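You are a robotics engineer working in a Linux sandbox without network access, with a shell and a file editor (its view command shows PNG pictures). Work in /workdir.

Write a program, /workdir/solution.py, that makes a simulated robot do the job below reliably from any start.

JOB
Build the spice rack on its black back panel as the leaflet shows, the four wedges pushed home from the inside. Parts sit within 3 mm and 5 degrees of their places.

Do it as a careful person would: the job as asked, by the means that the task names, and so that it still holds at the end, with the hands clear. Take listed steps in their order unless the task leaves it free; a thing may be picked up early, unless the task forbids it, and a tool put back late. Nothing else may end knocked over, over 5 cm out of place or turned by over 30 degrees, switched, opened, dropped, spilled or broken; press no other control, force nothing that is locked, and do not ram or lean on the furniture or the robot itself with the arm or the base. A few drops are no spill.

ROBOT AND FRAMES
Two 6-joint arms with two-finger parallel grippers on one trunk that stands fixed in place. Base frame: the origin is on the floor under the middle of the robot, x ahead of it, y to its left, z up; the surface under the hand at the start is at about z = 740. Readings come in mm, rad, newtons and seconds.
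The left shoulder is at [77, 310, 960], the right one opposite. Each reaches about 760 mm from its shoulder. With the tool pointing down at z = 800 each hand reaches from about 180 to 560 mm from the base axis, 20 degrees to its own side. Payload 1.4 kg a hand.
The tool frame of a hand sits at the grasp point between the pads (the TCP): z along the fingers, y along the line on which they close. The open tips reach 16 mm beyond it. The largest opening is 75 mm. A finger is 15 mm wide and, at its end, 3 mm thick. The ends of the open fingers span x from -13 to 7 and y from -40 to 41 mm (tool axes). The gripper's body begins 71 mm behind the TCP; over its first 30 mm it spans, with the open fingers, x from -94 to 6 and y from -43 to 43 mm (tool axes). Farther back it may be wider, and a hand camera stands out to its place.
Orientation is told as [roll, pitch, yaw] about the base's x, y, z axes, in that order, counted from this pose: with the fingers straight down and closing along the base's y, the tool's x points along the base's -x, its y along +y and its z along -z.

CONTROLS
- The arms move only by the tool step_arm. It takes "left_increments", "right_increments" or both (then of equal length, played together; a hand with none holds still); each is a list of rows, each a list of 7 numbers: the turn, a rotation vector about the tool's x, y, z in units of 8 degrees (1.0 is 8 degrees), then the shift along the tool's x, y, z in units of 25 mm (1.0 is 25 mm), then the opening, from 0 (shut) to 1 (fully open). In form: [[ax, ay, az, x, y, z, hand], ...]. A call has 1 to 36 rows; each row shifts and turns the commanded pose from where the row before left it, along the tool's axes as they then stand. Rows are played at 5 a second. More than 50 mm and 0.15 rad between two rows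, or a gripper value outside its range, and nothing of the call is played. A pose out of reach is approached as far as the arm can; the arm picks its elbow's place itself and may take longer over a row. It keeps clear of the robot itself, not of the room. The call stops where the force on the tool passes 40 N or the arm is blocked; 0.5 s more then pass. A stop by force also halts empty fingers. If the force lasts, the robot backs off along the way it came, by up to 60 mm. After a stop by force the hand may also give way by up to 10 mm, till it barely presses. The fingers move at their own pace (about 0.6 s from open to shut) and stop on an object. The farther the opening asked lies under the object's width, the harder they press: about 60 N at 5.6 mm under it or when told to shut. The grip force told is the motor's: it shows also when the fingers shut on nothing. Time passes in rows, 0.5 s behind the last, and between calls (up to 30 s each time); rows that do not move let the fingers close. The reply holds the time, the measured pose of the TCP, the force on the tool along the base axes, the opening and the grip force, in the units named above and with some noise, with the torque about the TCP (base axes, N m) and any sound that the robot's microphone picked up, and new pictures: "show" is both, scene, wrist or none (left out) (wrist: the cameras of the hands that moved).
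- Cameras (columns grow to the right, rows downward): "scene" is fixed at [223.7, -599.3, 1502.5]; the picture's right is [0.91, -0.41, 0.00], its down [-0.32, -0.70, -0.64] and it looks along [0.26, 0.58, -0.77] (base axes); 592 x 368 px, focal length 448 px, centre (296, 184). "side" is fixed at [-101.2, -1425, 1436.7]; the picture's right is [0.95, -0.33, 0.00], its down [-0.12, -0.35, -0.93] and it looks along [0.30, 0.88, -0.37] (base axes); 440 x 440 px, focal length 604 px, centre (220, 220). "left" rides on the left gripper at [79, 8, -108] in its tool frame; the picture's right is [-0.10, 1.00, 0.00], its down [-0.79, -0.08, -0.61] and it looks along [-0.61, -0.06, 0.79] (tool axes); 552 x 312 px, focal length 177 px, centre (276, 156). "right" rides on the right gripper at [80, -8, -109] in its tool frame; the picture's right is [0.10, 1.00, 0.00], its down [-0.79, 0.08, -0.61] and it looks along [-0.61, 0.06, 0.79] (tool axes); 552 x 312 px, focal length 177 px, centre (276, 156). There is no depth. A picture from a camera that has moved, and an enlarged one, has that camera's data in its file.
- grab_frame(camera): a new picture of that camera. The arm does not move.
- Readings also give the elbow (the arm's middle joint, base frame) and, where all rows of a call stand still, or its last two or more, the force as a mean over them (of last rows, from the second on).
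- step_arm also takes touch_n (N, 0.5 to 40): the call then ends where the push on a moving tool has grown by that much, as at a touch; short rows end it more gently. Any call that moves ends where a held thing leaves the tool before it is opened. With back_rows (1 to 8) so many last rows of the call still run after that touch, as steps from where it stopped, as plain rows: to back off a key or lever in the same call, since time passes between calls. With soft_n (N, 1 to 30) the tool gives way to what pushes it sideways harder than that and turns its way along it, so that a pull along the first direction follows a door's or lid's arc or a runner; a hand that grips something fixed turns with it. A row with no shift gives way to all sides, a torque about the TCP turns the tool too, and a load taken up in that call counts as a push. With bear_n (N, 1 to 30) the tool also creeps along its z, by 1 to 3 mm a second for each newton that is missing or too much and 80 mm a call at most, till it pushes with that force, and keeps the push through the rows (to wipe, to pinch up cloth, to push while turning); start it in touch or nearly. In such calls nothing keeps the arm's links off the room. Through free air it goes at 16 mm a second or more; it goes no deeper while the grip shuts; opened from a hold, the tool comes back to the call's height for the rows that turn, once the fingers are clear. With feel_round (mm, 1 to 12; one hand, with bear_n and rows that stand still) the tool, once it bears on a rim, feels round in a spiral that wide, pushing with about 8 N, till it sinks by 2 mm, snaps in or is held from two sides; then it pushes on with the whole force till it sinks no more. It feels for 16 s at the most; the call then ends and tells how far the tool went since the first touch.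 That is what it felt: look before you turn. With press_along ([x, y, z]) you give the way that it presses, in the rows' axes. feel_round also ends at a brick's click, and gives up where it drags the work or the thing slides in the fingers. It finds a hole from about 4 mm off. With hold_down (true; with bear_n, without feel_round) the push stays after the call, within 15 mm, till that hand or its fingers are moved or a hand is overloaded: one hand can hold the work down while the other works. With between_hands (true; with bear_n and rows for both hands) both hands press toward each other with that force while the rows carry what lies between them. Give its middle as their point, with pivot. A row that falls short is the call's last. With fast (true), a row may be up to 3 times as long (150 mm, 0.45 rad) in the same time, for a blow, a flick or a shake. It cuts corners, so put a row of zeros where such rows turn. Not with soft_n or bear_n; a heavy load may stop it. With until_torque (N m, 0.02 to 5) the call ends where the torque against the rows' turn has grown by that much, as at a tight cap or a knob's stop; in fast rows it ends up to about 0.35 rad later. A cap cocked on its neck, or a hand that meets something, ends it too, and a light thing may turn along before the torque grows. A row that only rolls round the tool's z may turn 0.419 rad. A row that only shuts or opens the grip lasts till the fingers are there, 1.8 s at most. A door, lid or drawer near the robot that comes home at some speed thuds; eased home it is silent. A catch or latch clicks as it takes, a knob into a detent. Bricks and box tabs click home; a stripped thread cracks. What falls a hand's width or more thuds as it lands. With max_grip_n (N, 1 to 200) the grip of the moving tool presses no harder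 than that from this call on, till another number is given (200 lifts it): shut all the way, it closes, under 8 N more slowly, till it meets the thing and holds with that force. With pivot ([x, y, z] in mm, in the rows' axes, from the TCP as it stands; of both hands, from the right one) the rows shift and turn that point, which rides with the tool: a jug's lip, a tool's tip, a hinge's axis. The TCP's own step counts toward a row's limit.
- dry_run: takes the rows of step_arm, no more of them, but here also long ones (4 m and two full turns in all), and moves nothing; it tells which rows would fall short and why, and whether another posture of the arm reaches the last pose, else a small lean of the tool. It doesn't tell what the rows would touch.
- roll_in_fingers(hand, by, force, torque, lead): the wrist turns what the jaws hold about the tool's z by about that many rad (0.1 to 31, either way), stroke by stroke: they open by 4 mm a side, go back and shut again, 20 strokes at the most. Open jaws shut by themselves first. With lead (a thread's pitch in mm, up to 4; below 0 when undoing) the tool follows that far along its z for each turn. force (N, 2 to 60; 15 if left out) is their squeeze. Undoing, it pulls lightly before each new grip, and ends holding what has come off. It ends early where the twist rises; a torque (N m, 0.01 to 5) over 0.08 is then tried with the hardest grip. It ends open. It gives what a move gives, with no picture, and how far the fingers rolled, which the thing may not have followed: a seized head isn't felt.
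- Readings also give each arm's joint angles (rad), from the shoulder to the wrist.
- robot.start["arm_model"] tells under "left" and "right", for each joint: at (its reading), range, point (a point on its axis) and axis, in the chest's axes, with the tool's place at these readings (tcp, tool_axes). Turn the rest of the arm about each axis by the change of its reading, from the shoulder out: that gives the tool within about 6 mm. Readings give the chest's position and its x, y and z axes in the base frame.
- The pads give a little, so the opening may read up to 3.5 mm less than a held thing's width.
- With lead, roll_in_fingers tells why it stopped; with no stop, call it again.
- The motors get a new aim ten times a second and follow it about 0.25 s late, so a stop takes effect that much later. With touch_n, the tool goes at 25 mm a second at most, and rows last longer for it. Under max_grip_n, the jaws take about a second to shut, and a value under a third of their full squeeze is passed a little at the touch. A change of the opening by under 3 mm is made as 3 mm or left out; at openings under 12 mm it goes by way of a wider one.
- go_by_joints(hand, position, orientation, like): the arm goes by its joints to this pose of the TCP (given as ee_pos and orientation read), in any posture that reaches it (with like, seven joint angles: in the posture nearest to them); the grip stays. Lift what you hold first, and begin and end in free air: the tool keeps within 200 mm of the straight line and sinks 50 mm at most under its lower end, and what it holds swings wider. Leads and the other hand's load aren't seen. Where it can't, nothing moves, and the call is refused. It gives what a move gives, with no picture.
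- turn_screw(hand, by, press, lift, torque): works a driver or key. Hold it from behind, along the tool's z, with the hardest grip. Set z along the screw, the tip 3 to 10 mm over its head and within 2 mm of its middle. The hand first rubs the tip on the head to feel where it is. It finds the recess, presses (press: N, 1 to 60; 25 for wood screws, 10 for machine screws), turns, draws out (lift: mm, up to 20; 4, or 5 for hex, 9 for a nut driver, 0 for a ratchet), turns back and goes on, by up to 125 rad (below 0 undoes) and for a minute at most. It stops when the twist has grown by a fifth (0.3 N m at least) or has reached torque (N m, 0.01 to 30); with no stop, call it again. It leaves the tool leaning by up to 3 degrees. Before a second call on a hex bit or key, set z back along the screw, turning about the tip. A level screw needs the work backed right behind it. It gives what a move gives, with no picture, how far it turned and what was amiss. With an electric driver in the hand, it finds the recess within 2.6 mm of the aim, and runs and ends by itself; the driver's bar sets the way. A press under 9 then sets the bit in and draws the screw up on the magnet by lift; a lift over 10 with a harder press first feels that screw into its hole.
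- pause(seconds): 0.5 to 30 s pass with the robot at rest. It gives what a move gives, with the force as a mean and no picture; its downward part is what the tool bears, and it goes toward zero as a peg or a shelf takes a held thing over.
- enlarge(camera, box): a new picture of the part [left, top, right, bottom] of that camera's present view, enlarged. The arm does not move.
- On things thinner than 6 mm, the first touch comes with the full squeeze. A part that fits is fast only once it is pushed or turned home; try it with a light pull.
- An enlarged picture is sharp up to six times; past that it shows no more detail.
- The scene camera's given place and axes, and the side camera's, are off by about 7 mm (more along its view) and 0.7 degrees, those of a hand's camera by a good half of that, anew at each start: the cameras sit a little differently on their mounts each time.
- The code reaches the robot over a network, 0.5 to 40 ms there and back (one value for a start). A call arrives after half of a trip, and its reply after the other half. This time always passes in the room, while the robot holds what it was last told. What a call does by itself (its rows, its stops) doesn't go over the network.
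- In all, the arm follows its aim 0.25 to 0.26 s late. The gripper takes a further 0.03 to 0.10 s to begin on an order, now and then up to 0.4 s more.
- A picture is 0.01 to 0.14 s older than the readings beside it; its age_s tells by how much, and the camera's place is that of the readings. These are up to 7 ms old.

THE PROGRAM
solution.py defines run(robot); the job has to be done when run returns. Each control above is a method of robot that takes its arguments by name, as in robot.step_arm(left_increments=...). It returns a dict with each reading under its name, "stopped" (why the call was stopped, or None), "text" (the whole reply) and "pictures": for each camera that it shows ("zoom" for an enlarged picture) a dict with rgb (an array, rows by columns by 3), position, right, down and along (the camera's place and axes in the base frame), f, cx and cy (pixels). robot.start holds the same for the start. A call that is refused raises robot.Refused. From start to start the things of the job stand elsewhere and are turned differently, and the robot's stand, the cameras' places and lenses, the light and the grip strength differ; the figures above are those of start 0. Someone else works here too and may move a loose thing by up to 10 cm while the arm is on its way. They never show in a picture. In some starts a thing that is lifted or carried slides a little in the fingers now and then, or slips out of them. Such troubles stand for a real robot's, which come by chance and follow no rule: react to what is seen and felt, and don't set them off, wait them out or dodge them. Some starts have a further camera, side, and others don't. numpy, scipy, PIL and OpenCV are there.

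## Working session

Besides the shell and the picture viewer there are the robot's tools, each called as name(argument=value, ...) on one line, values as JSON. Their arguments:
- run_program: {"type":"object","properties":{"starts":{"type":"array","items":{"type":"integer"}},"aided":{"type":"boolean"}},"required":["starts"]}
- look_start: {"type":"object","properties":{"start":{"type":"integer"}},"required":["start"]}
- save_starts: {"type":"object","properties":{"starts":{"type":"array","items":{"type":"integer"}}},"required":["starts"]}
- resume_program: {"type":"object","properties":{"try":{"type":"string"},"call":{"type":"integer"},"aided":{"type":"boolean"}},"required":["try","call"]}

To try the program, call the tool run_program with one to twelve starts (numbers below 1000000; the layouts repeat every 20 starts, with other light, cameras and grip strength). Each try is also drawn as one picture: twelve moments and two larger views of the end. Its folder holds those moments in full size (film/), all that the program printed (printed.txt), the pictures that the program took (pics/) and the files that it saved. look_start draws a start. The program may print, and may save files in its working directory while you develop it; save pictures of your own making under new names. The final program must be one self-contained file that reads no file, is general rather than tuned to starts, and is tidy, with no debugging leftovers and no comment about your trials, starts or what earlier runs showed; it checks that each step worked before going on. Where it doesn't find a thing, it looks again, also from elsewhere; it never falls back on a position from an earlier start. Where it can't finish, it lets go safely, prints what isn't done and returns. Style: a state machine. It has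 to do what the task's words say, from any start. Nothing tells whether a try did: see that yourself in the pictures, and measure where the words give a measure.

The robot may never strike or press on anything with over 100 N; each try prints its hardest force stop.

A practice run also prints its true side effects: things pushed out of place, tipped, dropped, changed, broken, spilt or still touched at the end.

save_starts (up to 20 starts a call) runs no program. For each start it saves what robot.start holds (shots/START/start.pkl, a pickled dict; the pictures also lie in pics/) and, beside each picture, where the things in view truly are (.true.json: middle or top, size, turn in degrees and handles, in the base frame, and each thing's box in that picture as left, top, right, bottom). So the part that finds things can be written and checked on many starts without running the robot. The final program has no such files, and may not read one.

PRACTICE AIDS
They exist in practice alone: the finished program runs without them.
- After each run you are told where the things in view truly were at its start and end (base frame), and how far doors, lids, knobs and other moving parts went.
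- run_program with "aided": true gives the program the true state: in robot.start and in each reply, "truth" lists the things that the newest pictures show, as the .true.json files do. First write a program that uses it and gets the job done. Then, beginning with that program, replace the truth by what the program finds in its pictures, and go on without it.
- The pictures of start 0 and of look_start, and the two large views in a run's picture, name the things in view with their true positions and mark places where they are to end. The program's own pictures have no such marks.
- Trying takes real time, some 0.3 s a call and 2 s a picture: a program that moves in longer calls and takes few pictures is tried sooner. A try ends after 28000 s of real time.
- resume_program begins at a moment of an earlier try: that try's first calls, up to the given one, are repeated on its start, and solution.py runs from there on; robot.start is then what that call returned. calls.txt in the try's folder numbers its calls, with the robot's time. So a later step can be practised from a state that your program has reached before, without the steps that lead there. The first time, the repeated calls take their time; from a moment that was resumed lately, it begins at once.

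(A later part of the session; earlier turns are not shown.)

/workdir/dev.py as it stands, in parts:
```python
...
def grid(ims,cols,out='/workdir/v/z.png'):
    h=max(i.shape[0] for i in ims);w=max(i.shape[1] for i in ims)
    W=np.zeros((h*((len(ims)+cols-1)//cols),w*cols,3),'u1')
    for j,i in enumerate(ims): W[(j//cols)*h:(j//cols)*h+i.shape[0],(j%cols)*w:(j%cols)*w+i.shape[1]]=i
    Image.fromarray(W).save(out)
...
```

```bash
cd /workdir && cat src/d_plan.py src/f_work.py
```

```text
# ---------------------------------------------------------------- grasps and free space

class Grasp:
    """A way to hold a part: the tool's pose in the part's frame, the width between the pads, and its drawback."""

    def __init__(self, tip, turn, tilt, width, air, cost):
        corner = 5.7 * abs(np.sin(np.radians(tilt)))
        self.tool = shift(*tip) @ shift(z=corner) @ rot("z", turn) @ rot("y", -tilt) @ DOWN @ shift(-1, 0, -TIP)
        self.width, self.opening = width, width + 2 * air
        self.cost = cost + ((tilt - 5) / 22) ** 2


def grasps(spots, width, air, turns=(0, 180), tilts=(-20, -10, 0, 8, 16, 24, 32, 40, 48)):
    """Grasps with the fingertips at each of the spots, given as (x, y, z, drawback)."""
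    return [Grasp(spot[:3], turn, tilt, width, air, spot[3]) for spot in spots for turn in turns for tilt in tilts]


GRASPS = {
    BACK: grasps([(x, TABS[0][0], -2.5, 0) for x in (-118.15, 118.15)], 23.7, 4.5, (90, -90), (-10, 0, 10, 20, 30)),
    SIDE: grasps([(u, 0, -12, (u / 35) ** 2) for u in (-50, -25, 0, 25, 50)], 12, 9),
    SHELF: grasps([(u, 0, -7, (u / 35) ** 2) for u in (-50, -25, 0, 25, 50)], 9, 9),
    DIVIDER: grasps([(u, 0, z, (u / 20) ** 2 + z / 15) for u in (-12, 0, 12) for z in (0, 10)], 9, 9),
    RAIL: grasps([(u, 0, -3, (u / 40) ** 2) for u in (-60, -30, 0, 30, 60)], 34, 9),
    WEDGE: grasps([(-18, 0, -6, 0)], 9, 8) + grasps([(-4, 0, -9, 1.5)], 9, 8) + grasps([(0, 0, -9, 3)], 46, 7, (90, -90)),
}
HOVER = shift(z=-55)


class Obstacles:
    """Things that the gripper, and what it carries, must keep off."""

    ENOUGH = 15.0

    def __init__(self, things):
        self.points = np.vstack([np.zeros((0, 3))] + [apply(t.world, t.board.skin) for t in things])

    def clearance(self, tool, width, load=None):
        """How much more room there is than the least that is needed, in millimetres."""
        local = apply(inv(tool), self.points)
        near = local[(np.abs(local - [0, 0, -105]) < [125, 85, 145]).all(1)]
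        folded = np.c_[near[:, 0], np.abs(near[:, 1]) - width / 2, near[:, 2]]
        tests = [(s, folded, [0, width / 2, 0]) for s in FINGER] + [(s, near, 0) for s in (PALM, CAMERA, WRIST)]
        room = self.ENOUGH
        for solid, points, offset in tests + ([(load, local, 0)] if load else []):
            corners = solid.corners + offset
            lowest = apply(tool, corners if solid is load else np.vstack([corners, corners * [1, -1, 1]]))[:, 2].min()
            room = min(room, lowest - BENCH_Z - (solid.margin if solid is not FINGER[0] else 0.3),
                       solid.distance(points).min(initial=np.inf) - solid.margin)
        return room

    def room_for(self, board, T):
        """Distance from the board's bounding box to the nearest thing that reaches above its foot."""
        local = apply(inv(T), self.points)
        local = local[local[:, 2] > 1.5 - board.size[2] / 2]
        return (np.abs(local) - board.size / 2)[:, :2].max(1).min(initial=np.inf)


def posture_cost(margin):
    return np.where(margin > 0.06, (0.22 / (np.maximum(margin, 0) + 0.05)) ** 2, np.inf)


def access(hands, board, T, entry, others, wanted=None):
    """Cost, for each hand and grasp, of holding the board at pose T, of bringing it there from the entry pose,
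    and of coming and going with open fingers. Infinite where that cannot be done."""
    choices = GRASPS[board]
    obstacles, with_board = Obstacles(others), Obstacles(others + [Node(T, None, board)])
    tools = np.array([[T @ g.tool, T @ g.tool @ HOVER, entry @ g.tool, T @ g.tool @ shift(z=-25)] for g in choices])
    costs = np.array([posture_cost(hand.postures(tools[:, :3].reshape(-1, 4, 4))[1].reshape(-1, 3).min(1))
                      for hand in hands])
    if wanted is not None:
        costs[~wanted] = np.inf
    for k in np.flatnonzero(np.isfinite(costs).any(0)):
        room = min([obstacles.clearance(tool, choices[k].width) for tool in tools[k, [0, 2]]]
                   + [with_board.clearance(tool, choices[k].opening) for tool in tools[k, [0, 1, 3]]])
        costs[:, k] += choices[k].cost / 2 + 2 / (1 + room) if room >= 0 else np.inf
    return costs


def raised(q, share):
    """A posture on the way from q to the arm being drawn in and up."""
    return q + share * (np.array([q[0], 0.15, 1.6, 1.3, np.pi / 2, q[5]]) - q)


def find_route(hand, goal, obstacles, load):
    """Postures, one for each row of a move, that lead to the goal posture with room to spare."""
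    width = max(hand.width, hand.opening)
    ends = [hand.pose_at(q) for q in (hand.q, goal)]
    end_room = [obstacles.clearance(T, width, load) for T in ends]
    best = None
    for shares in sorted(itertools.product((0, 0.2, 0.4, 0.7, 1.0), repeat=2), key=sum):
        stops = [hand.q, raised(hand.q, shares[0]), raised(goal, shares[1]), goal]
        fine = np.vstack([a + np.linspace(0, 1, 61)[1:, None] * (b - a) for a, b in zip(stops, stops[1:])])
        tools = hand.pose_at(np.vstack([hand.q, fine]))
        turns = Rotation.from_matrix(tools[:-1, :3, :3].swapaxes(1, 2) @ tools[1:, :3, :3]).magnitude()
        effort = np.cumsum(np.maximum(np.linalg.norm(np.diff(tools[:, :3, 3], axis=0), axis=1) / 36, turns / 0.11) + 1e-9)
        rows = int(np.ceil(effort[-1])) + 1
        ease = np.arange(1, 3 * rows + 1) / (3 * rows)
        route = np.stack([np.interp(ease * effort[-1], effort, joint) for joint in fine.T], 1)
        lack = 0.0
        for T in hand.pose_at(route):
            need = min([12.0] + [room + 0.3 * gap(T, end)[0] - 1.5 for room, end in zip(end_room, ends)])
            lack = max(lack, need - obstacles.clearance(T, width, load))
            if best is not None and lack >= best[0]:
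                break
        if best is None or lack < best[0]:
            best = (lack, route[2::3])
        if lack <= 0:
            break
    return best[1]


# ---------------------------------------------------------------- looking, taking and putting down

class Setback(Exception):
    """A step did not work; the job has to look at how things stand now."""


def on_bench(mm, degrees):
    return spread([mm, mm, 0.15], [0.1, 0.1, degrees])


class Workplace:
    """The two hands and what they know of the bench."""

    SEEN = 0.4

    def __init__(self, robot):
        self.robot, self.belief = robot, Belief()
        self.hands = [Hand(robot, name, self.belief) for name in ("left", "right")]
        self.things = []

    def add(self, board, T, cov=None, parent=None):
        thing = Node(T, parent, board)
        self.things.append(thing)
        if cov is not None:
            self.belief.put(thing, cov)
        return thing

    def standing(self, *but):
        """All things that no hand holds."""
        return [t for t in self.things if t not in but and t not in [hand.held for hand in self.hands]]

    # -- looking

    def find_mount(self, hand):
        view = hand.picture()
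        view = hand.close_up(view.box_round(apply(hand.pose, block((8, -10), (-48, 48), (16, -12))), 3), masked=False)
        fit = FingerFit(hand, view).step([view], 8, 30, 200).loosen(8).step([view], 8, 8)
        if fit.found[fit.fingers] > 0.5:
            self.belief.absorb(fit)
        else:
            fit.undo()
        self.belief.forget(fit.fingers)
        return fit.found[fit.fingers] > 0.5

    def look(self, hand, targets, close_ups=()):
        """Fits the targets to the hand's picture and to close-ups of some points. Returns those that it saw."""
        views = [hand.picture()]
        targets = list(targets)
        while targets:
            fit = Fit(self.belief, targets, self.things, views)
            fit.step(views[:1], 8, 30, 120).loosen(8).step(views[:1], 6, 10)
            if len(views) == 1:
                views += [hand.close_up(views[0].box_round(points())) for points in close_ups]
            fit.loosen(4).step(views, 8, 10).loosen(2).step(views, 8, 5)
            missing = [t for t in targets if fit.count[t] >= 8 and fit.found[t] < self.SEEN]
            if not missing:
                self.belief.absorb(fit)
                hand.keep_correction()
                return [t for t in targets if fit.count[t] >= 8]
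            fit.undo()
            targets.remove(min(missing, key=fit.found.get))
        return []

    # -- moving

    def travel(self, hand, target):
        """Brings the tool to a pose, round the things on the bench."""
        load = hand.held and Solid(apply(hand.held.local, hand.held.board.corners()), 2)
        goal = hand.postures([target])[0][0]
        hand.follow(find_route(hand, goal, Obstacles(self.standing()), load))
        hand.settle(target, 2.0, 0.8)

    def park(self, hand):
        self.travel(hand, shift(290, hand.side * 370, 990) @ rot("z", hand.side * 10) @ DOWN)

    # -- taking and letting go

    def take(self, hand, part, grasp):
        """Closes the hand on a part."""
        def round_the_tips():
            return apply(part.world @ grasp.tool, block((-30, 30), (-30, 30), (-10, 20)))

        hand.grip(grasp.opening)
        self.travel(hand, part.world @ grasp.tool @ HOVER)
        for height in (28, 0):
            self.belief.widen(part, on_bench(1.5, 1.5))
            if part not in self.look(hand, [part], [round_the_tips]):
                raise Setback("a part is not where it was")
            hand.glide(part.world @ grasp.tool @ shift(z=-height))
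            hand.settle(part.world @ grasp.tool @ shift(z=-height))
        hand.grip(0)
        if not -4 < hand.width - grasp.width < 2:
            hand.grip(grasp.opening)
            hand.glide(hand.pose @ HOVER)
            raise Setback("the fingers missed a part")
        hand.held, hand.grasp = part, grasp
        part.attach(hand.frame)
        tool = inv(part.local)
        twist = to_vector(inv(grasp.tool) @ tool) * [1, 0, 1, 0, 1, 0]
        part.local = inv(grasp.tool @ from_vector(twist))
        self.belief.put(part, self.play_in_fingers(part, 1.5, 1.5))

    @staticmethod
    def play_in_fingers(part, mm, degrees):
        """Covariance, in the part's frame, of a slide and a twist between the pads."""
        R, p = inv(part.local)[:3, :3], inv(part.local)[:3, 3]
        gain = np.block([[R, np.cross(np.eye(3), p) @ R], [np.zeros((3, 3)), R]])
        return gain @ spread([mm, 0.4, mm], [0.7, degrees, 0.7]) @ gain.T

    def carry(self, hand, *targets, **options):
        """Moves the held part along straight lines through poses."""
        return hand.glide(*[T @ inv(hand.held.local) for T in targets], **options)

    def let_go(self, hand):
        part = hand.held
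        part.attach(None)
        hand.held = None
        hand.grip(hand.grasp.opening)
        hand.aim = hand.read
        hand.glide(hand.pose @ HOVER)
```

```bash
cd /workdir && cat dev.py devrun.py mock.py lay.py solution.py
```

```text
import numpy as np,cv2,pickle,json,glob,os,sys,time
from PIL import Image
def draw(M,view,things,targets=None,scale=1,gamma=.8,spacing=3,label=None):
    im=(255*(view.rgb/255.)**gamma).astype('u1')
    if True:
        im=im.copy();im[cv2.morphologyEx(view.hidden,cv2.MORPH_GRADIENT,np.ones((2,2),'u1'))>0]=(0,160,0)
    im=cv2.resize(im,None,fx=scale,fy=scale,interpolation=cv2.INTER_CUBIC)
    for t in (targets or things):
        pts,px,n,m,e=M.edge_points(view,t,things,spacing*2)
        for p in (px+.5)*scale-.5:
            cv2.circle(im,(int(p[0]*16),int(p[1]*16)),12 if scale>1 else 8,(255,0,0),-1,cv2.LINE_AA,4)
    if label: cv2.putText(im,label,(3,12),0,.42,(255,255,0),1,cv2.LINE_AA)
    return im
def grid(ims,cols,out='/workdir/v/z.png'):
    h=max(i.shape[0] for i in ims);w=max(i.shape[1] for i in ims)
    W=np.zeros((h*((len(ims)+cols-1)//cols),w*cols,3),'u1')
    for j,i in enumerate(ims): W[(j//cols)*h:(j//cols)*h+i.shape[0],(j%cols)*w:(j%cols)*w+i.shape[1]]=i
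    Image.fromarray(W).save(out)
def load(parts):
    import types
    M=types.ModuleType('M');sys.modules['M']=M
    for p in parts:
        f=glob.glob(f'/workdir/src/{p}_*.py')[0]
        exec(compile(open(f).read(),f,'exec'),M.__dict__)
    return M
def camT(p):
    from scipy.spatial.transform import Rotation
    T=np.eye(4);T[:3,:3]=Rotation.from_matrix(np.c_[p['right'],p['down'],p['along']]).as_matrix();T[:3,3]=p['position'];return T
def truth_nodes(M,truth):
    B={'spice rack back':M.BACK,'birch side panel':M.SIDE,'white shelf strip':M.SHELF,'oak guard rail':M.RAIL,'walnut wedge':M.WEDGE,'black divider':M.DIVIDER}
    out=[]
    for t in truth:
        if t['name'] in B:
            c=np.array(t['centre'],float)
            if t['name']=='oak guard rail' and c[2]<750:c[2]=744.5
            n=M.Node(M.shift(*c)@M.rot('z',t['yaw']),None,B[t['name']]);n.name=t['name'];out.append(n)
    return out
def start_truth(s):
    th={}
    for f in sorted(glob.glob(f'/workdir/shots/{s%20}/pics/*.true.json')):
        for t in json.load(open(f))['things']: th[(t['name'],tuple(t['centre']))]=t
    return list(th.values())
np.set_printoptions(precision=2,suppress=True,linewidth=200)
import sys,os,re,pickle,json,time
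sys.path.insert(0,'/workdir')
from dev import *
import dev
M=load('abcdf' if not glob.glob('/workdir/src/g_*') else 'abcdefg' if glob.glob('/workdir/src/e_*') else 'abcdfg')
def start_no(): return int(re.search(r'start(\d+)',os.getcwd()).group(1))
class Counted:
    def __init__(s,robot,n=0): s._r=robot;s.n=n;s.start=robot.start;s.Refused=robot.Refused;s.last=robot.start
    def __getattr__(s,k):
        if k.startswith('__'): raise AttributeError(k)
        f=getattr(s._r,k)
        def g(**a):
            r=f(**a);s.n+=1;s.last=r;return r
        return g
BOARDS={k:v for k,v in M.__dict__.items() if isinstance(v,M.Board)}
def save(obj,robot,tag):
    class P(pickle.Pickler):
        def persistent_id(s,o):
            if o is robot: return 'robot'
            if isinstance(o,M.Board):
                for k,v in BOARDS.items():
                    if v is o: return k
    with open(f'state_{robot.n}.pkl','wb') as f: P(f).dump(obj)
    print(f'[state {robot.n} {tag}]')
def restore(path,robot):
    class U(pickle.Unpickler):
        def persistent_load(s,k): return robot if k=='robot' else BOARDS[k]
    return U(open(path,'rb')).load()
def fmt(T):
    from scipy.spatial.transform import Rotation
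    return '(%.1f %.1f %.1f | %.1f %.1f %.1f)'%(*T[:3,3],*Rotation.from_matrix(T[:3,:3]).as_euler('xyz',degrees=True))
def name(t): return next((k for k,v in BOARDS.items() if v is t.board),'?').lower()
LOOKS=[0];QUIET=[False]
def hook(robot):
    ab=M.Belief.absorb;st=M.Fit.step;un=M.Fit.undo
    def step(s,views,*a,**k):
        s.views=views;return st(s,views,*a,**k)
    def report(fit,tag):
        if isinstance(fit,M.FingerFit) or QUIET[0]: return
        LOOKS[0]+=1
        d=fit.drift().reshape(-1,6)
        big=' '.join('%s %.1f/%.1f'%(name(n) if n.board else 'f',np.linalg.norm(x[:3]),np.degrees(np.linalg.norm(x[3:]))) for n,x in zip(fit.nodes,d) if np.linalg.norm(x[:3])>.7 or np.linalg.norm(x[3:])>.01)
        print(f'  look{LOOKS[0]} c{robot.n} {tag}',' '.join('%s %.2f/%d'%(name(t),fit.found[t],fit.count[t]) for t in fit.targets if fit.count[t]),'| moved',big)
        ims=[draw(M,v,fit.things,fit.targets) for v in fit.views]
        os.makedirs('L',exist_ok=True);grid(ims,2 if len(ims)>1 else 1,f'L/{LOOKS[0]}.png')
    def absorb(s,fit): report(fit,'');ab(s,fit)
    def undo(fit): report(fit,'UNDO');un(fit)
    M.Belief.absorb=absorb;M.Fit.step=step;M.Fit.undo=undo
def seed_truth(W,s,mm=3,deg=2):
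    rng=np.random.default_rng(s)
    for n in truth_nodes(M,start_truth(s)):
        W.add(n.board,n.local@M.shift(*rng.normal(0,mm,2))@M.rot('z',rng.normal(0,deg)*(n.board in(M.WEDGE,M.RAIL,M.BACK))),M.on_bench(mm*1.5,deg*1.5))
"""Kinematic stand-in for catching Python errors; pictures are blank."""
from devrun import *
from lib0 import R2ori
class Mock:
    class Refused(Exception): pass
    def __init__(s,n):
        s.start=pickle.load(open(f'/workdir/shots/{n%20}/start.pkl','rb'));s.r=dict(s.start);s.L={};s.C={};s.mt={};s.t=0;s.widths=lambda h:0
        for h in('left','right'):
            s.L[h]=M.Linkage(s.start['arm_model'][h],M.shift(0,0,960));s.C[h]=s.L[h].tool.copy();s.mt[h]=M.inv(s.C[h])@camT(s.start['pictures'][h])
    def step_arm(s,show=None,left_increments=None,right_increments=None,**k):
        for h,rows in(('left',left_increments),('right',right_increments)):
            if not rows: continue
            assert len(rows)<=36
            for r in rows:
                r=np.array(r);assert 0<=r[6]<=1 and np.linalg.norm(r[3:6])<=2 and np.linalg.norm(r[:3])*np.radians(8)<=.15,r
                s.C[h]=s.C[h]@M.from_vector(np.r_[r[3:6]*25,np.radians(r[:3]*8)])
            q,ok=s.L[h].solve(s.C[h][None])
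            if not ok[0] or s.L[h].margin(q[0])<-.1: print('MOCK out of reach',h,fmt(s.C[h]),q)
            s.t+=.2*len(rows)+.5
            s.r.update({h+'_ee_pos':list(s.C[h][:3,3]),h+'_orientation':list(R2ori(s.C[h][:3,:3])),h+'_joint angles':list(np.insert(q[0],2,0)),h+'_width':max(r[6]*75,s.widths(h)),'text':'','stopped':None,'time_s':s.t})
        return dict(s.r)
    def pause(s,seconds): return dict(s.r)
    def grab_frame(s,camera):
        p=dict(s.start['pictures'][camera])
        if camera in s.C:
            T=s.C[camera]@s.mt[camera];p.update(position=T[:3,3],right=T[:3,0],down=T[:3,1],along=T[:3,2])
        return {'pictures':{camera:p}}
    def enlarge(s,camera,box): return {'pictures':{'zoom':s.grab_frame(camera)['pictures'][camera]}}
if __name__=='__main__':
    import runpy
    n=int(sys.argv[1]);os.makedirs(f'/tmp/m/start{n}',exist_ok=True);os.chdir(f'/tmp/m/start{n}')
    m=Mock(n);m.widths=lambda h:11
    def look(W,hand,targets,close_ups=(),**k):
        v=hand.picture();[v.box_round(c()) for c in close_ups];return list(targets)
    M.Workplace.look=look;M.Workplace.find_mount=lambda W,h:True
    sys.modules['devrun']=sys.modules['devrun'];runpy.run_path('/workdir/solution.py')['run'](m)
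from dev import *
for s in range(20):
    T=start_truth(s)
    S=pickle.load(open(f'shots/{s}/start.pkl','rb'))
    def f(n): return [(*[int(round(x)) for x in t['centre'][:2]],int(round(t['yaw']))) for t in T if t['name']==n]
    print(s,'B',f('spice rack back'),'S',f('birch side panel')[:1],'R',f('oak guard rail'),'W',f('walnut wedge'),'cams',list(S['pictures']),np.round(S['pictures']['scene']['position']))
names=set()
for s in range(20):
    for t in start_truth(s): names.add(t['name'])
print(names)
print(json.load(open(sorted(glob.glob('shots/0/pics/*scene.true.json'))[0])))
import sys;sys.path.insert(0,'/workdir')
from devrun import *
globals().update(M.__dict__)
def run(robot):
    robot=Counted(robot,72);hook(robot);s=start_no()
    W=restore('/workdir/runs/014_start0/state_72.pkl',robot)
    back=[t for t in W.things if t.board is BACK][0]
    h=W.hands[0];side=h.held
    G=lambda:back.world@shift(-100,0,43.5)@rot('z',90)
    cu=[lambda:apply(G(),block((-70,75),(-15,15),(-37.5,))),lambda:apply(side.world,block((-95,20),(-10,10),(-20,30)))]
    sg=-1;c=shift(-60,6*sg,-49);err=np.zeros(2)
    def at(x,y,z,lean=0,pitch=0,yaw=0): return G()@c@shift(x+err[0],sg*y+err[1],z+11.5)@rot('x',-sg*lean)@rot('y',-pitch)@rot('z',-sg*yaw)@inv(c)
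    def rel(): return fmt(shift(z=-11.5)@inv(G()@c)@side.world@c)
    def go(*a,F=(0,0,0),p=True):
        T=at(*a);W.carry(h,T,speed=30,pushes=[(G()[:3,:3]@(np.array(F)*[1,sg,1]),apply(T,[-40 if a[4]>2 else 0,6*sg,-49]))])
        if p: print(a,F,rel(),h.force[2])
    def see():
        W.belief.widen(side,W.play_in_fingers(side,.5,.7));W.look(h,[side,back],cu)
    for e in ((0,0),(1.2,1.2),(-1.2,-1.2)):
        err[:]=0
        go(0,0,22,0,0,p=False);W.belief.widen(back,on_bench(2,1));see();err[:]=e;print(fmt(back.world))
        a=(2.5,-2.5,4,8,3,.5)
        go(*a,p=False);h.settle(at(*a)@inv(side.local),.8,.4);print('from',rel())
        go(2.5,-2.5,-1.4,8,3,.5,F=(0,0,-2))
        go(0,0,-2.5,8,3,.5,F=(-1.5,3,-2))
        go(0,0,-5,4.5,1,0,F=(-.5,3,-4))
        go(0,0,-7,2,0,0,F=(0,1.5,-6))
        go(0,0,-11.5,0,0,0,F=(0,0,-10))
        go(0,0,-11.5,0,0,0);print(robot.last['text'][robot.last['text'].index('chest axes'):][70:])
```

```bash
cd /workdir && python lay.py; ls runs; ls v | head -50; ls start0/pics shots/0/pics
```

```text
0 B [(499, -40, -95)] S [(500, 210, 0)] R [(328, 114, 103), (309, -202, -82)] W [(645, 256, 160), (620, 310, -15), (488, -335, -18), (647, -79, 67)] cams ['scene', 'right', 'left', 'side'] [ 224. -599. 1502.]
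1 B [(518, -74, -112)] S [(500, 160, 0)] R [(296, 80, -89), (320, -203, -79)] W [(373, 225, -143), (695, 181, -15), (438, -394, -154), (341, -378, -169)] cams ['scene', 'right', 'left', 'side'] [ 603.  387. 1646.]
2 B [(530, -10, 93)] S [(500, 210, 0)] R [(321, 122, -104), (318, -216, 86)] W [(384, 324, 114), (667, 199, -18), (303, -388, -104), (385, -374, 50)] cams ['scene', 'right', 'left', 'side'] [ -73. -429. 1639.]
3 B [(462, -14, -91)] S [(450, 210, 0)] R [(278, 142, -87), (275, -205, -84)] W [(289, 347, 77), (591, 291, -119), (581, -181, -6), (452, -393, -31)] cams ['scene', 'right', 'left', 'side'] [ 640.  820. 1877.]
4 B [(526, -18, -86)] S [(500, 210, 0)] R [(312, 116, -102), (341, -267, 91)] W [(659, 339, 7), (530, 345, -93), (391, 4, -93), (639, -181, 172)] cams ['scene', 'right', 'left', 'side'] [ 162.  543. 1647.]
5 B [(491, -22, 96)] S [(500, 210, 0)] R [(297, 85, 79), (300, -285, -104)] W [(708, 268, 7), (681, 360, 63), (635, -60, 114), (512, -328, -145)] cams ['scene', 'right', 'left', 'side'] [ 790. -542. 1605.]
6 B [(454, -25, -99)] S [(450, 210, 0)] R [(277, 123, -84), (276, -249, 87)] W [(567, 324, 72), (477, 328, -9), (293, -71, 73), (564, -381, 108)] cams ['scene', 'right', 'left', 'side'] [ 701. -678. 1454.]
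7 B [(528, -33, -101)] S [(500, 210, 0)] R [(610, 311, 177), (324, -38, 67)] W [(367, 252, -81), (539, 368, -155), (475, -367, 4), (511, -424, -64)] cams ['scene', 'right', 'left', 'side'] [ 342.  665. 1590.]
8 B [(519, -20, -87)] S [(500, 210, 0)] R [(362, 146, -88), (299, -182, -88)] W [(297, 280, -127), (657, 348, 94), (502, -362, -11), (482, -427, 142)] cams ['scene', 'right', 'left', 'side'] [  68.  944. 1706.]
9 B [(524, -26, -91)] S [(500, 210, 0)] R [(331, 78, -82), (334, -193, -85)] W [(408, 336, -141), (675, 216, -42), (616, -366, 86), (440, -343, 156)] cams ['scene', 'right', 'left', 'side'] [ 322.  451. 1644.]
10 B [(382, -19, -89)] S [(400, 210, 0)] R [(226, 82, -95), (218, -194, -96)] W [(501, 310, -164), (210, 279, 101), (317, -353, 88), (519, -359, -128)] cams ['scene', 'right', 'left', 'side'] [ 586.  446. 1630.]
11 B [(539, -89, -88)] S [(500, 160, 0)] R [(317, 42, 101), (306, -230, -95)] W [(337, 268, 64), (443, 277, 47), (461, -393, 119), (581, -406, 99)] cams ['scene', 'right', 'left', 'side'] [ 711.  640. 1887.]
12 B [(505, -33, -80)] S [(500, 210, 0)] R [(329, 101, -93), (319, -214, -79)] W [(471, 355, -161), (597, 260, -40), (396, -394, -58), (518, -390, 108)] cams ['scene', 'right', 'left', 'side'] [ 623. 1023. 1534.]
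13 B [(542, -24, -93)] S [(500, 210, 0)] R [(335, 208, -99), (332, -284, 85)] W [(505, 336, 36), (671, 273, -49), (437, -329, -19), (382, -117, 147)] cams ['scene', 'right', 'left', 'side'] [   4. -650. 1930.]
14 B [(479, -37, -94)] S [(450, 210, 0)] R [(291, 88, 92), (260, -291, -84)] W [(641, 319, 134), (322, 354, 131), (270, -120, 42), (344, -322, -32)] cams ['scene', 'right', 'left', 'side'] [  665. -1000.  1594.]
15 B [(510, -17, -105)] S [(500, 210, 0)] R [(274, 209, -93), (345, -180, -90)] W [(354, 236, -6), (360, 186, -155), (298, -239, 70), (584, -418, -37)] cams ['scene', 'right', 'left', 'side'] [  46. -999. 1719.]
16 B [(543, -26, -93)] S [(500, 210, 0)] R [(304, 103, -91), (332, -195, -96)] W [(380, 252, -40), (333, 287, -86), (495, -410, 57), (452, -333, -70)] cams ['scene', 'right', 'left', 'side'] [  -12. -1315.  1877.]
17 B [(489, -35, -88)] S [(450, 210, 0)] R [(278, 103, 73), (260, -169, -93)] W [(302, 356, 114), (428, 334, 162), (477, -420, 70), (385, -416, -109)] cams ['scene', 'right', 'left', 'side'] [ 559.  645. 1483.]
18 B [(509, -72, -91)] S [(500, 160, 0)] R [(311, 48, -102), (321, -261, -92)] W [(678, 206, -8), (475, 281, -76), (419, -420, -159), (426, -235, 166)] cams ['scene', 'right', 'left', 'side'] [ 781.  670. 1369.]
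19 B [(486, -11, -91)] S [(500, 210, 0)] R [(338, 120, 89), (323, -168, -92)] W [(345, 278, -7), (406, 323, -71), (472, -373, 100), (522, -355, -28)] cams ['scene', 'right', 'left', 'side'] [ 166. -745. 1329.]
{'oak guard rail', 'birch side panel', 'black divider', 'walnut wedge', 'clear fuse cover', 'leaflet', 'white rocker switch', 'green plug', 'green rocker switch', 'blue plug', 'spice rack back', 'yellow rocker switch', 'white shelf strip'}
{'time_s': 0.0, 'things': [{'name': 'spice rack back', 'centre': [499.0, -40.0, 746.0], 'size': [260.0, 200.0, 12.0], 'yaw': -95.0, 'tilt': 0, 'foot_top_z': [740.0, 752.0], 'box': [256, 140, 375, 255]}, {'name': 'birch side panel', 'centre': [500.0, 210.0, 795.0], 'size': [190.0, 12.0, 98.0], 'yaw': 0.0, 'tilt': 0, 'foot_top_z': [746.0, 844.0], 'box': [265, 81, 301, 109]}, {'name': 'white shelf strip', 'centre': [500.0, -215.0, 776.0], 'size': [244.0, 9.0, 60.0], 'yaw': 0.0, 'tilt': 0, 'foot_top_z': [746.0, 806.0], 'box': [287, 215, 407, 281]}, {'name': 'oak guard rail', 'centre': [328.0, 114.0, 744.0], 'size': [254.0, 34.0, 9.0], 'yaw': 103.0, 'tilt': 0, 'foot_top_z': [740.0, 749.0], 'box': [179, 134, 246, 208]}, {'name': 'walnut wedge', 'centre': [645.0, 256.0, 751.0], 'size': [46.0, 9.0, 22.0], 'yaw': 160.0, 'tilt': 0, 'foot_top_z': [740.0, 762.0], 'box': [302, 89, 319, 98]}, {'name': 'walnut wedge', 'centre': [620.0, 310.0, 751.0], 'size': [46.0, 9.0, 22.0], 'yaw': -15.0, 'tilt': 0, 'foot_top_z': [740.0, 762.0], 'box': [289, 81, 302, 89]}, {'name': 'birch side panel', 'centre': [500.0, 155.0, 795.0], 'size': [190.0, 12.0, 98.0], 'yaw': 0.0, 'tilt': 0, 'foot_top_z': [746.0, 844.0], 'box': [279, 94, 311, 131]}, {'name': 'white shelf strip', 'centre': [500.0, -270.0, 776.0], 'size': [244.0, 9.0, 60.0], 'yaw': 0.0, 'tilt': 0, 'foot_top_z':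 [746.0, 806.0], 'box': [300, 237, 423, 306]}, {'name': 'oak guard rail', 'centre': [309.0, -202.0, 744.0], 'size': [254.0, 34.0, 9.0], 'yaw': -82.0, 'tilt': 0, 'foot_top_z': [740.0, 749.0], 'box': [215, 234, 294, 351]}, {'name': 'walnut wedge', 'centre': [488.0, -335.0, 751.0], 'size': [46.0, 9.0, 22.0], 'yaw': -18.0, 'tilt': 0, 'foot_top_z': [740.0, 762.0], 'box': [359, 306, 386, 317]}, {'name': 'walnut wedge', 'centre': [647.0, -79.0, 751.0], 'size': [46.0, 9.0, 22.0], 'yaw': 67.0, 'tilt': 0, 'foot_top_z': [740.0, 762.0], 'box': [372, 175, 380, 193]}, {'name': 'black divider', 'centre': [500.0, 265.0, 776.0], 'size': [122.0, 9.0, 60.0], 'yaw': 0.0, 'tilt': 0, 'foot_top_z': [746.0, 806.0], 'box': [265, 82, 280, 99]}, {'name': 'green rocker switch', 'centre': [360.0, 510.0, 760.0], 'size': [25.0, 44.0, 40.0], 'yaw': -90.0, 'tilt': 0, 'foot_top_z': [740.0, 779.0]}, {'name': 'white rocker switch', 'centre': [440.0, 510.0, 760.0], 'size': [25.0, 44.0, 40.0], 'yaw': -90.0, 'tilt': 0, 'foot_top_z': [740.0, 779.0]}, {'name': 'clear fuse cover', 'centre': [335.0, 630.0, 752.0], 'size': [118.0, 28.0, 25.0], 'yaw': -90.0, 'tilt': 0, 'foot_top_z': [740.0, 765.0]}, {'name': 'yellow rocker switch', 'centre': [520.0, 510.0, 760.0], 'size': [25.0, 44.0, 40.0], 'yaw': -90.0, 'tilt': 0, 'foot_top_z': [740.0, 779.0]}]}
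002_start4
003_start4
004_start10
005_start18
005_start19
006_start17
006_start5
006_start6
006_start7
007_start12
007_start3
008_start10
009_start12
009_start3
010_start0
011_start0
012_start0
013_start0
014_start0
015_start0
016_start0
scenes0.png
scenes18.png
scenes9.png
t0.png
t1.png
t10.png
t11.png
t12.png
t13.png
t14.png
t15.png
t2.png
t3.png
t4.png
t5.png
t6.png
t7.png
t8.png
t9.png
t_back.png
t_back2.png
t_div.png
t_div2.png
t_rail.png
t_rail2.png
t_shelf.png
t_shelfL.png
t_shelfL2.png
t_side.png
t_side2.png
t_side3.png
t_top.png
t_wedge.png
t_wedge2.png
t_wedge3.png
z.png
z2.png
shots/0/pics:
000_left.json
000_left.png
000_left.true.json
000_right.json
000_right.png
000_right.true.json
000_scene.json
000_scene.png
000_scene.true.json
000_side.json
000_side.png
000_side.true.json

start0/pics:
000_left.json
000_left.png
000_right.json
000_right.png
000_scene.json
000_scene.png
000_side.json
000_side.png
```

View /workdir/start0/pics/000_scene.png

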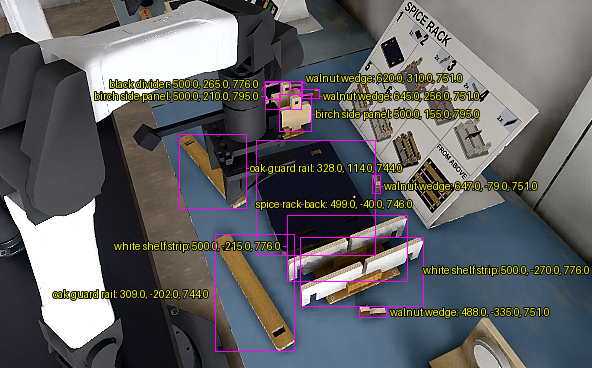

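```bash
cd /workdir && ls runs/007_start3 runs/007_start3/pics | head -40; ls runs/013_start0 runs/013_start0/L; cat runs/013_start0/printed.txt | head -30; cat rect.py | head -30
```

```text
runs/007_start3:
S.pkl
calls.txt
film
film.png
pics
printed.txt
solution.py

runs/007_start3/pics:
000_left.json
000_left.png
000_right.json
000_right.png
000_scene.json
000_scene.png
000_side.json
000_side.png
007_right.json
007_right.png
008_zoom.json
008_zoom.png
010_right.json
010_right.png
011_zoom.json
011_zoom.png
014_right.json
014_right.png
015_zoom.json
015_zoom.png
017_right.json
017_right.png
018_zoom.json
018_zoom.png
020_right.json
020_right.png
021_zoom.json
021_zoom.png
025_right.json
025_right.png
runs/013_start0:
L
calls.txt
film
film.png
pics
printed.txt
solution.py
state_45.pkl

runs/013_start0/L:
1.png
10.png
11.png
12.png
13.png
14.png
15.png
16.png
17.png
18.png
19.png
2.png
20.png
21.png
22.png
3.png
4.png
5.png
6.png
7.png
8.png
9.png
True
True
  look1 c11 UNDO back 0.84/112 side 0.33/42 shelf 0.76/87 rail 0.55/42 wedge 0.75/12 side 0.57/53 shelf 0.91/67 rail 0.53/17 wedge 0.80/5 divider 0.38/40 | moved back 1.4/1.0 side 3.4/0.8 shelf 4.3/0.4 rail 3.8/0.4 wedge 2.6/0.4 side 3.0/0.0 shelf 3.0/0.4 rail 0.8/1.3 wedge 4.1/0.0 divider 2.2/0.1 f 7.7/3.6
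  look2 c11 UNDO back 0.85/113 shelf 0.76/87 rail 0.55/42 wedge 0.75/12 side 0.57/53 shelf 0.91/67 rail 0.50/18 wedge 0.80/5 divider 0.35/40 | moved back 1.2/0.9 shelf 4.1/0.5 rail 4.1/0.4 wedge 2.5/0.4 side 2.7/0.1 shelf 3.0/0.5 rail 0.8/1.3 wedge 4.5/0.1 divider 2.6/0.2 f 7.7/3.7
  look3 c11  back 0.84/112 shelf 0.76/87 rail 0.55/42 wedge 0.75/12 side 0.57/53 shelf 0.91/67 rail 0.50/18 wedge 0.80/5 | moved back 0.9/0.9 shelf 4.0/0.5 rail 4.4/0.3 wedge 2.6/0.4 side 3.1/0.1 shelf 3.0/0.6 rail 0.8/1.4 wedge 4.7/0.1 f 7.7/3.8
left [-0.9  -0.13 -1.22  0.87 -0.79  2.7 ] [ 0.    0.04  0.18  0.2   0.7  -0.  ] (-0.4 -0.3 -0.2 | -0.1 0.1 -0.1)
  look4 c14 UNDO back 0.74/88 side 0.56/77 shelf 0.67/24 rail 0.38/40 wedge 0.83/6 wedge 1.00/11 side 0.62/93 shelf 1.00/9 rail 0.53/60 wedge 1.00/8 divider 0.67/24 | moved side 2.0/0.0 rail 1.2/0.2 wedge 6.1/0.2 wedge 1.4/1.0 side 1.5/0.2 rail 1.2/0.1 wedge 1.4/0.1 divider 1.9/0.6 f 0.9/0.5
  look5 c14  back 0.73/88 side 0.56/77 shelf 0.67/24 wedge 0.83/6 wedge 1.00/11 side 0.62/93 shelf 1.00/9 rail 0.53/60 wedge 1.00/8 divider 0.67/24 | moved side 2.0/0.0 wedge 6.2/0.2 wedge 1.3/0.9 side 1.5/0.2 rail 1.2/0.1 wedge 1.4/0.0 divider 1.9/0.6 f 0.9/0.5
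left [-0.86  0.15 -1.8   1.17 -0.69  2.43] [ 0.    0.05  0.17  0.2   0.7  -0.  ] (0.3 0.1 0.0 | -0.0 0.1 0.1)
  look6 c17 UNDO back 0.86/111 shelf 0.70/33 rail 0.43/58 shelf 0.20/20 rail 0.67/21 wedge 0.94/16 | moved side 0.7/0.1 rail 0.8/0.1 wedge 0.7/0.0 wedge 0.8/0.1 divider 0.8/0.1 f 1.8/0.6
  look7 c17  back 0.86/111 shelf 0.73/33 rail 0.43/58 rail 0.67/21 wedge 0.88/16 | moved side 0.7/0.1 rail 0.8/0.2 wedge 0.8/0.0 wedge 0.9/0.1 divider 0.8/0.1 f 1.8/0.6
left [-0.7   0.22 -1.84  1.22 -0.39  2.67] [ 0.    0.05  0.19  0.26  0.73 -0.  ] (0.0 -0.1 0.8 | 0.2 0.2 0.0)
  look8 c20 UNDO back 0.98/54 side 0.42/65 wedge 0.86/14 wedge 0.79/14 side 0.31/70 wedge 0.95/21 divider 0.43/60 | moved side 0.9/0.2 shelf 1.1/0.2 rail 1.0/0.2 wedge 1.0/1.1 wedge 1.0/0.4 side 0.8/0.2 shelf 1.2/0.2 rail 1.5/0.2 wedge 0.5/0.8 divider 0.8/0.4 f 0.7/0.6
  look9 c20  back 0.98/55 side 0.40/65 wedge 0.86/14 wedge 0.79/14 wedge 1.00/21 divider 0.43/60 | moved side 0.9/0.3 shelf 1.0/0.2 rail 0.9/0.2 wedge 1.1/1.1 wedge 1.0/0.3 shelf 1.2/0.2 rail 1.3/0.2 wedge 0.5/0.8 divider 0.9/0.4 f 0.9/0.5
left [-0.67  0.06 -1.64  1.03 -0.47  2.9 ] [ 0.    0.05  0.18  0.21  0.88 -0.  ] (-0.1 -0.1 -0.2 | 0.3 0.0 -0.1)
  look10 c22 UNDO side 0.62/117 wedge 0.58/12 wedge 0.71/14 side 0.04/47 divider 0.24/51 | moved back 0.9/0.0 side 0.8/0.1 shelf 0.9/0.0 rail 0.9/0.0 wedge 0.8/0.1 wedge 0.7/0.2 side 0.8/0.0 shelf 0.9/0.0 rail 1.0/0.0 wedge 0.9/0.0 divider 0.8/0.0 f 2.3/0.4
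  look11 c22 UNDO side 0.62/117 wedge 0.58/12 wedge 0.71/14 divider 0.24/51 | moved back 0.9/0.0 side 0.9/0.1 shelf 1.0/0.0 rail 0.9/0.0 wedge 0.9/0.0 wedge 0.8/0.3 shelf 1.0/0.0 rail 1.0/0.0 wedge 0.9/0.0 divider 0.8/0.1 f 2.3/0.3
  look12 c22  side 0.62/117 wedge 0.58/12 wedge 0.71/14 | moved back 0.9/0.0 side 0.9/0.1 shelf 1.0/0.0 rail 0.9/0.0 wedge 0.9/0.0 wedge 0.8/0.3 shelf 1.0/0.0 rail 1.0/0.0 wedge 0.9/0.0 f 2.3/0.3
left [-0.71 -0.22 -1.1   0.82 -0.57  2.84] [ 0.    0.05  0.17  0.17  0.82 -0.  ] (1.1 -0.7 0.3 | 0.2 0.1 -0.0)
  look13 c29  back 0.83/108 side 0.67/83 shelf 0.57/49 rail 0.79/67 wedge 1.00/5 wedge 0.50/2 side 0.67/92 shelf 0.75/60 wedge 0.75/16 wedge 0.80/10 divider 0.64/28 | moved back 1.6/0.2 side 1.3/0.2 shelf 2.3/0.3 rail 1.0/0.2 wedge 1.5/0.4 wedge 1.5/0.1 side 1.4/0.2 shelf 2.6/0.4 rail 1.9/0.2 wedge 1.9/0.2 wedge 2.1/0.3 divider 1.2/0.2 f 6.8/0.9
right [-0.81  0.5  -1.82  1.53 -0.66 -0.29] [0.   0.04 0.17 0.21 0.7  0.  ] (-0.8 0.2 -0.4 | 0.1 0.2 -0.0)
  look14 c34  back 0.88/120 side 1.00/10 shelf 0.64/64 rail 0.79/57 wedge 1.00/2 side 0.71/45 shelf 0.79/24 wedge 0.88/17 | moved f 3.9/0.6
right [-1.05  0.44 -1.93  1.81 -0.58 -0.33] [0.   0.06 0.17 0.21 0.68 0.  ] (0.6 -1.5 -0.1 | 0.1 0.2 0.2)
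  look15 c37 UNDO back 1.00/65 side 0.71/28 rail 0.81/32 side 0.70/40 rail 0.39/38 wedge 0.96/23 divider 1.00/10 | moved shelf 0.9/0.1 wedge 0.9/0.0 wedge 0.9/0.1 shelf 0.9/0.1 rail 1.5/0.4 wedge 1.0/0.1 wedge 1.1/0.4 divider 0.7/0.1 f 2.3/0.7
  look16 c37  back 1.00/65 side 0.70/27 rail 0.81/32 side 0.70/40 wedge 0.96/23 divider 1.00/10 | moved shelf 0.8/0.1 shelf 0.9/0.1 wedge 0.9/0.1 wedge 0.9/0.3 f 2.4/0.6
right [-0.93  0.38 -1.88  1.97 -0.4  -0.11] [0.   0.05 0.18 0.29 0.6  0.  ] (-0.3 0.8 -0.5 | -0.3 0.1 -0.0)
  look17 c40  back 0.86/78 shelf 0.50/62 shelf 0.78/73 wedge 0.89/19 wedge 0.93/15 | moved shelf 0.9/0.2 wedge 0.7/0.2 wedge 0.8/0.2 shelf 1.1/0.2 rail 1.0/0.2 wedge 1.2/0.0 wedge 0.7/0.1 f 2.4/0.4
right [-0.88  0.57 -2.03  2.07 -0.49  0.09] [0.   0.05 0.18 0.25 0.87 0.  ] (0.2 1.3 0.4 | -0.2 0.2 -0.1)
  look18 c43 UNDO back 0.35/48 shelf 0.82/100 shelf 0.51/86 rail 0.43/47 wedge 0.88/8 | moved back 1.2/0.1 side 1.1/0.1 shelf 1.3/0.1 rail 0.9/0.1 wedge 1.1/0.1 wedge 1.1/0.0 side 1.1/0.0 shelf 1.4/0.0 rail 0.8/0.0 wedge 1.7/0.0 wedge 1.3/0.0 divider 1.1/0.1 f 2.3/0.5
  look19 c43  shelf 0.82/100 shelf 0.50/88 rail 0.43/47 wedge 0.88/8 | moved side 1.1/0.1 shelf 1.4/0.1 rail 1.0/0.1 wedge 1.1/0.1 wedge 1.1/0.0 side 1.1/0.1 shelf 1.5/0.1 rail 0.8/0.0 wedge 1.8/0.0 wedge 1.3/0.0 divider 1.1/0.1 f 2.2/0.5
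import pickle,numpy as np,cv2
from lib0 import *
def rectify(p,o,eu,ev,ur,vr,s=4,gamma=0.7,grid=10):
    u=np.arange(ur[0],ur[1],1/s);v=np.arange(vr[1],vr[0],-1/s)
    U,V=np.meshgrid(u,v)
    X=o+U.reshape(-1,1)*eu+V.reshape(-1,1)*ev
    m=(proj(p,X)-.5).astype('f4').reshape(*U.shape,2)
    im=cv2.remap(p['rgb'],m[...,0],m[...,1],cv2.INTER_CUBIC)
    im=(255*(im/255.)**gamma).astype('u1')
    for a in range(int(np.ceil(ur[0]/grid))*grid,int(ur[1]),grid):
        x=int((a-ur[0])*s);im[::6,x]=(255,0,0)
        if a%(2*grid)==0: cv2.putText(im,str(a),(x-8,10),0,.35,(255,255,0))
    for a in range(int(np.ceil(vr[0]/grid))*grid,int(vr[1]),grid):
        y=min(im.shape[0]-1,int((vr[1]-a)*s));im[y,::6]=(255,0,0);cv2.putText(im,str(a),(0,y),0,.35,(255,255,0))
    return im
def stack(ims,out):
    w=max(i.shape[1] for i in ims)
    cv2.imwrite(out,np.vstack([np.pad(i,((0,4),(0,w-i.shape[1]),(0,0))) for i in ims])[...,::-1])
if __name__=='__main__':
    ex,ey,ez=np.eye(3)
    sc,S=pickle.load(open('runs/005_start19/S.pkl','rb'))
    sc2,S2=pickle.load(open('runs/005_start18/S.pkl','rb'))
    ims=[]
    ims.append(rectify(S[6][1],np.array([500,149,746.]),ex,ez,(-120,120),(-15,115),5))
    ims.append(rectify(S[7][1],np.array([500,-274.5,746.]),ex,ez,(-140,140),(-15,75),5))
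    ims.append(rectify(S2[11][1],np.array([500,219.5,746.]),ex,ez,(-120,120),(-15,75),5))
    stack(ims,'v/z.png')
```

```bash
cd /workdir && python -c "
from dev import *
fs=sorted(f for f in glob.glob('runs/013_start0/pics/*.png') if 'left' in f or 'right' in f)
print(fs)
ims=[]
for f in fs[3:15]:
    im=np.array(Image.open(f).convert('RGB'))[::-1,::-1].copy();im=(255*(im/255.)**.8).astype('u1');cv2.putText(im,f[-13:],(3,12),0,.42,(255,255,0),1);ims.append(im)
grid(ims,3)
"
```

```text
['runs/013_start0/pics/000_left.png', 'runs/013_start0/pics/000_right.png', 'runs/013_start0/pics/001_left.png', 'runs/013_start0/pics/005_right.png', 'runs/013_start0/pics/012_left.png', 'runs/013_start0/pics/016_left.png', 'runs/013_start0/pics/019_left.png', 'runs/013_start0/pics/023_left.png', 'runs/013_start0/pics/025_left.png', 'runs/013_start0/pics/034_right.png', 'runs/013_start0/pics/039_right.png', 'runs/013_start0/pics/043_right.png', 'runs/013_start0/pics/047_right.png', 'runs/013_start0/pics/050_right.png', 'runs/013_start0/pics/058_right.png', 'runs/013_start0/pics/061_right.png', 'runs/013_start0/pics/069_right.png']
```

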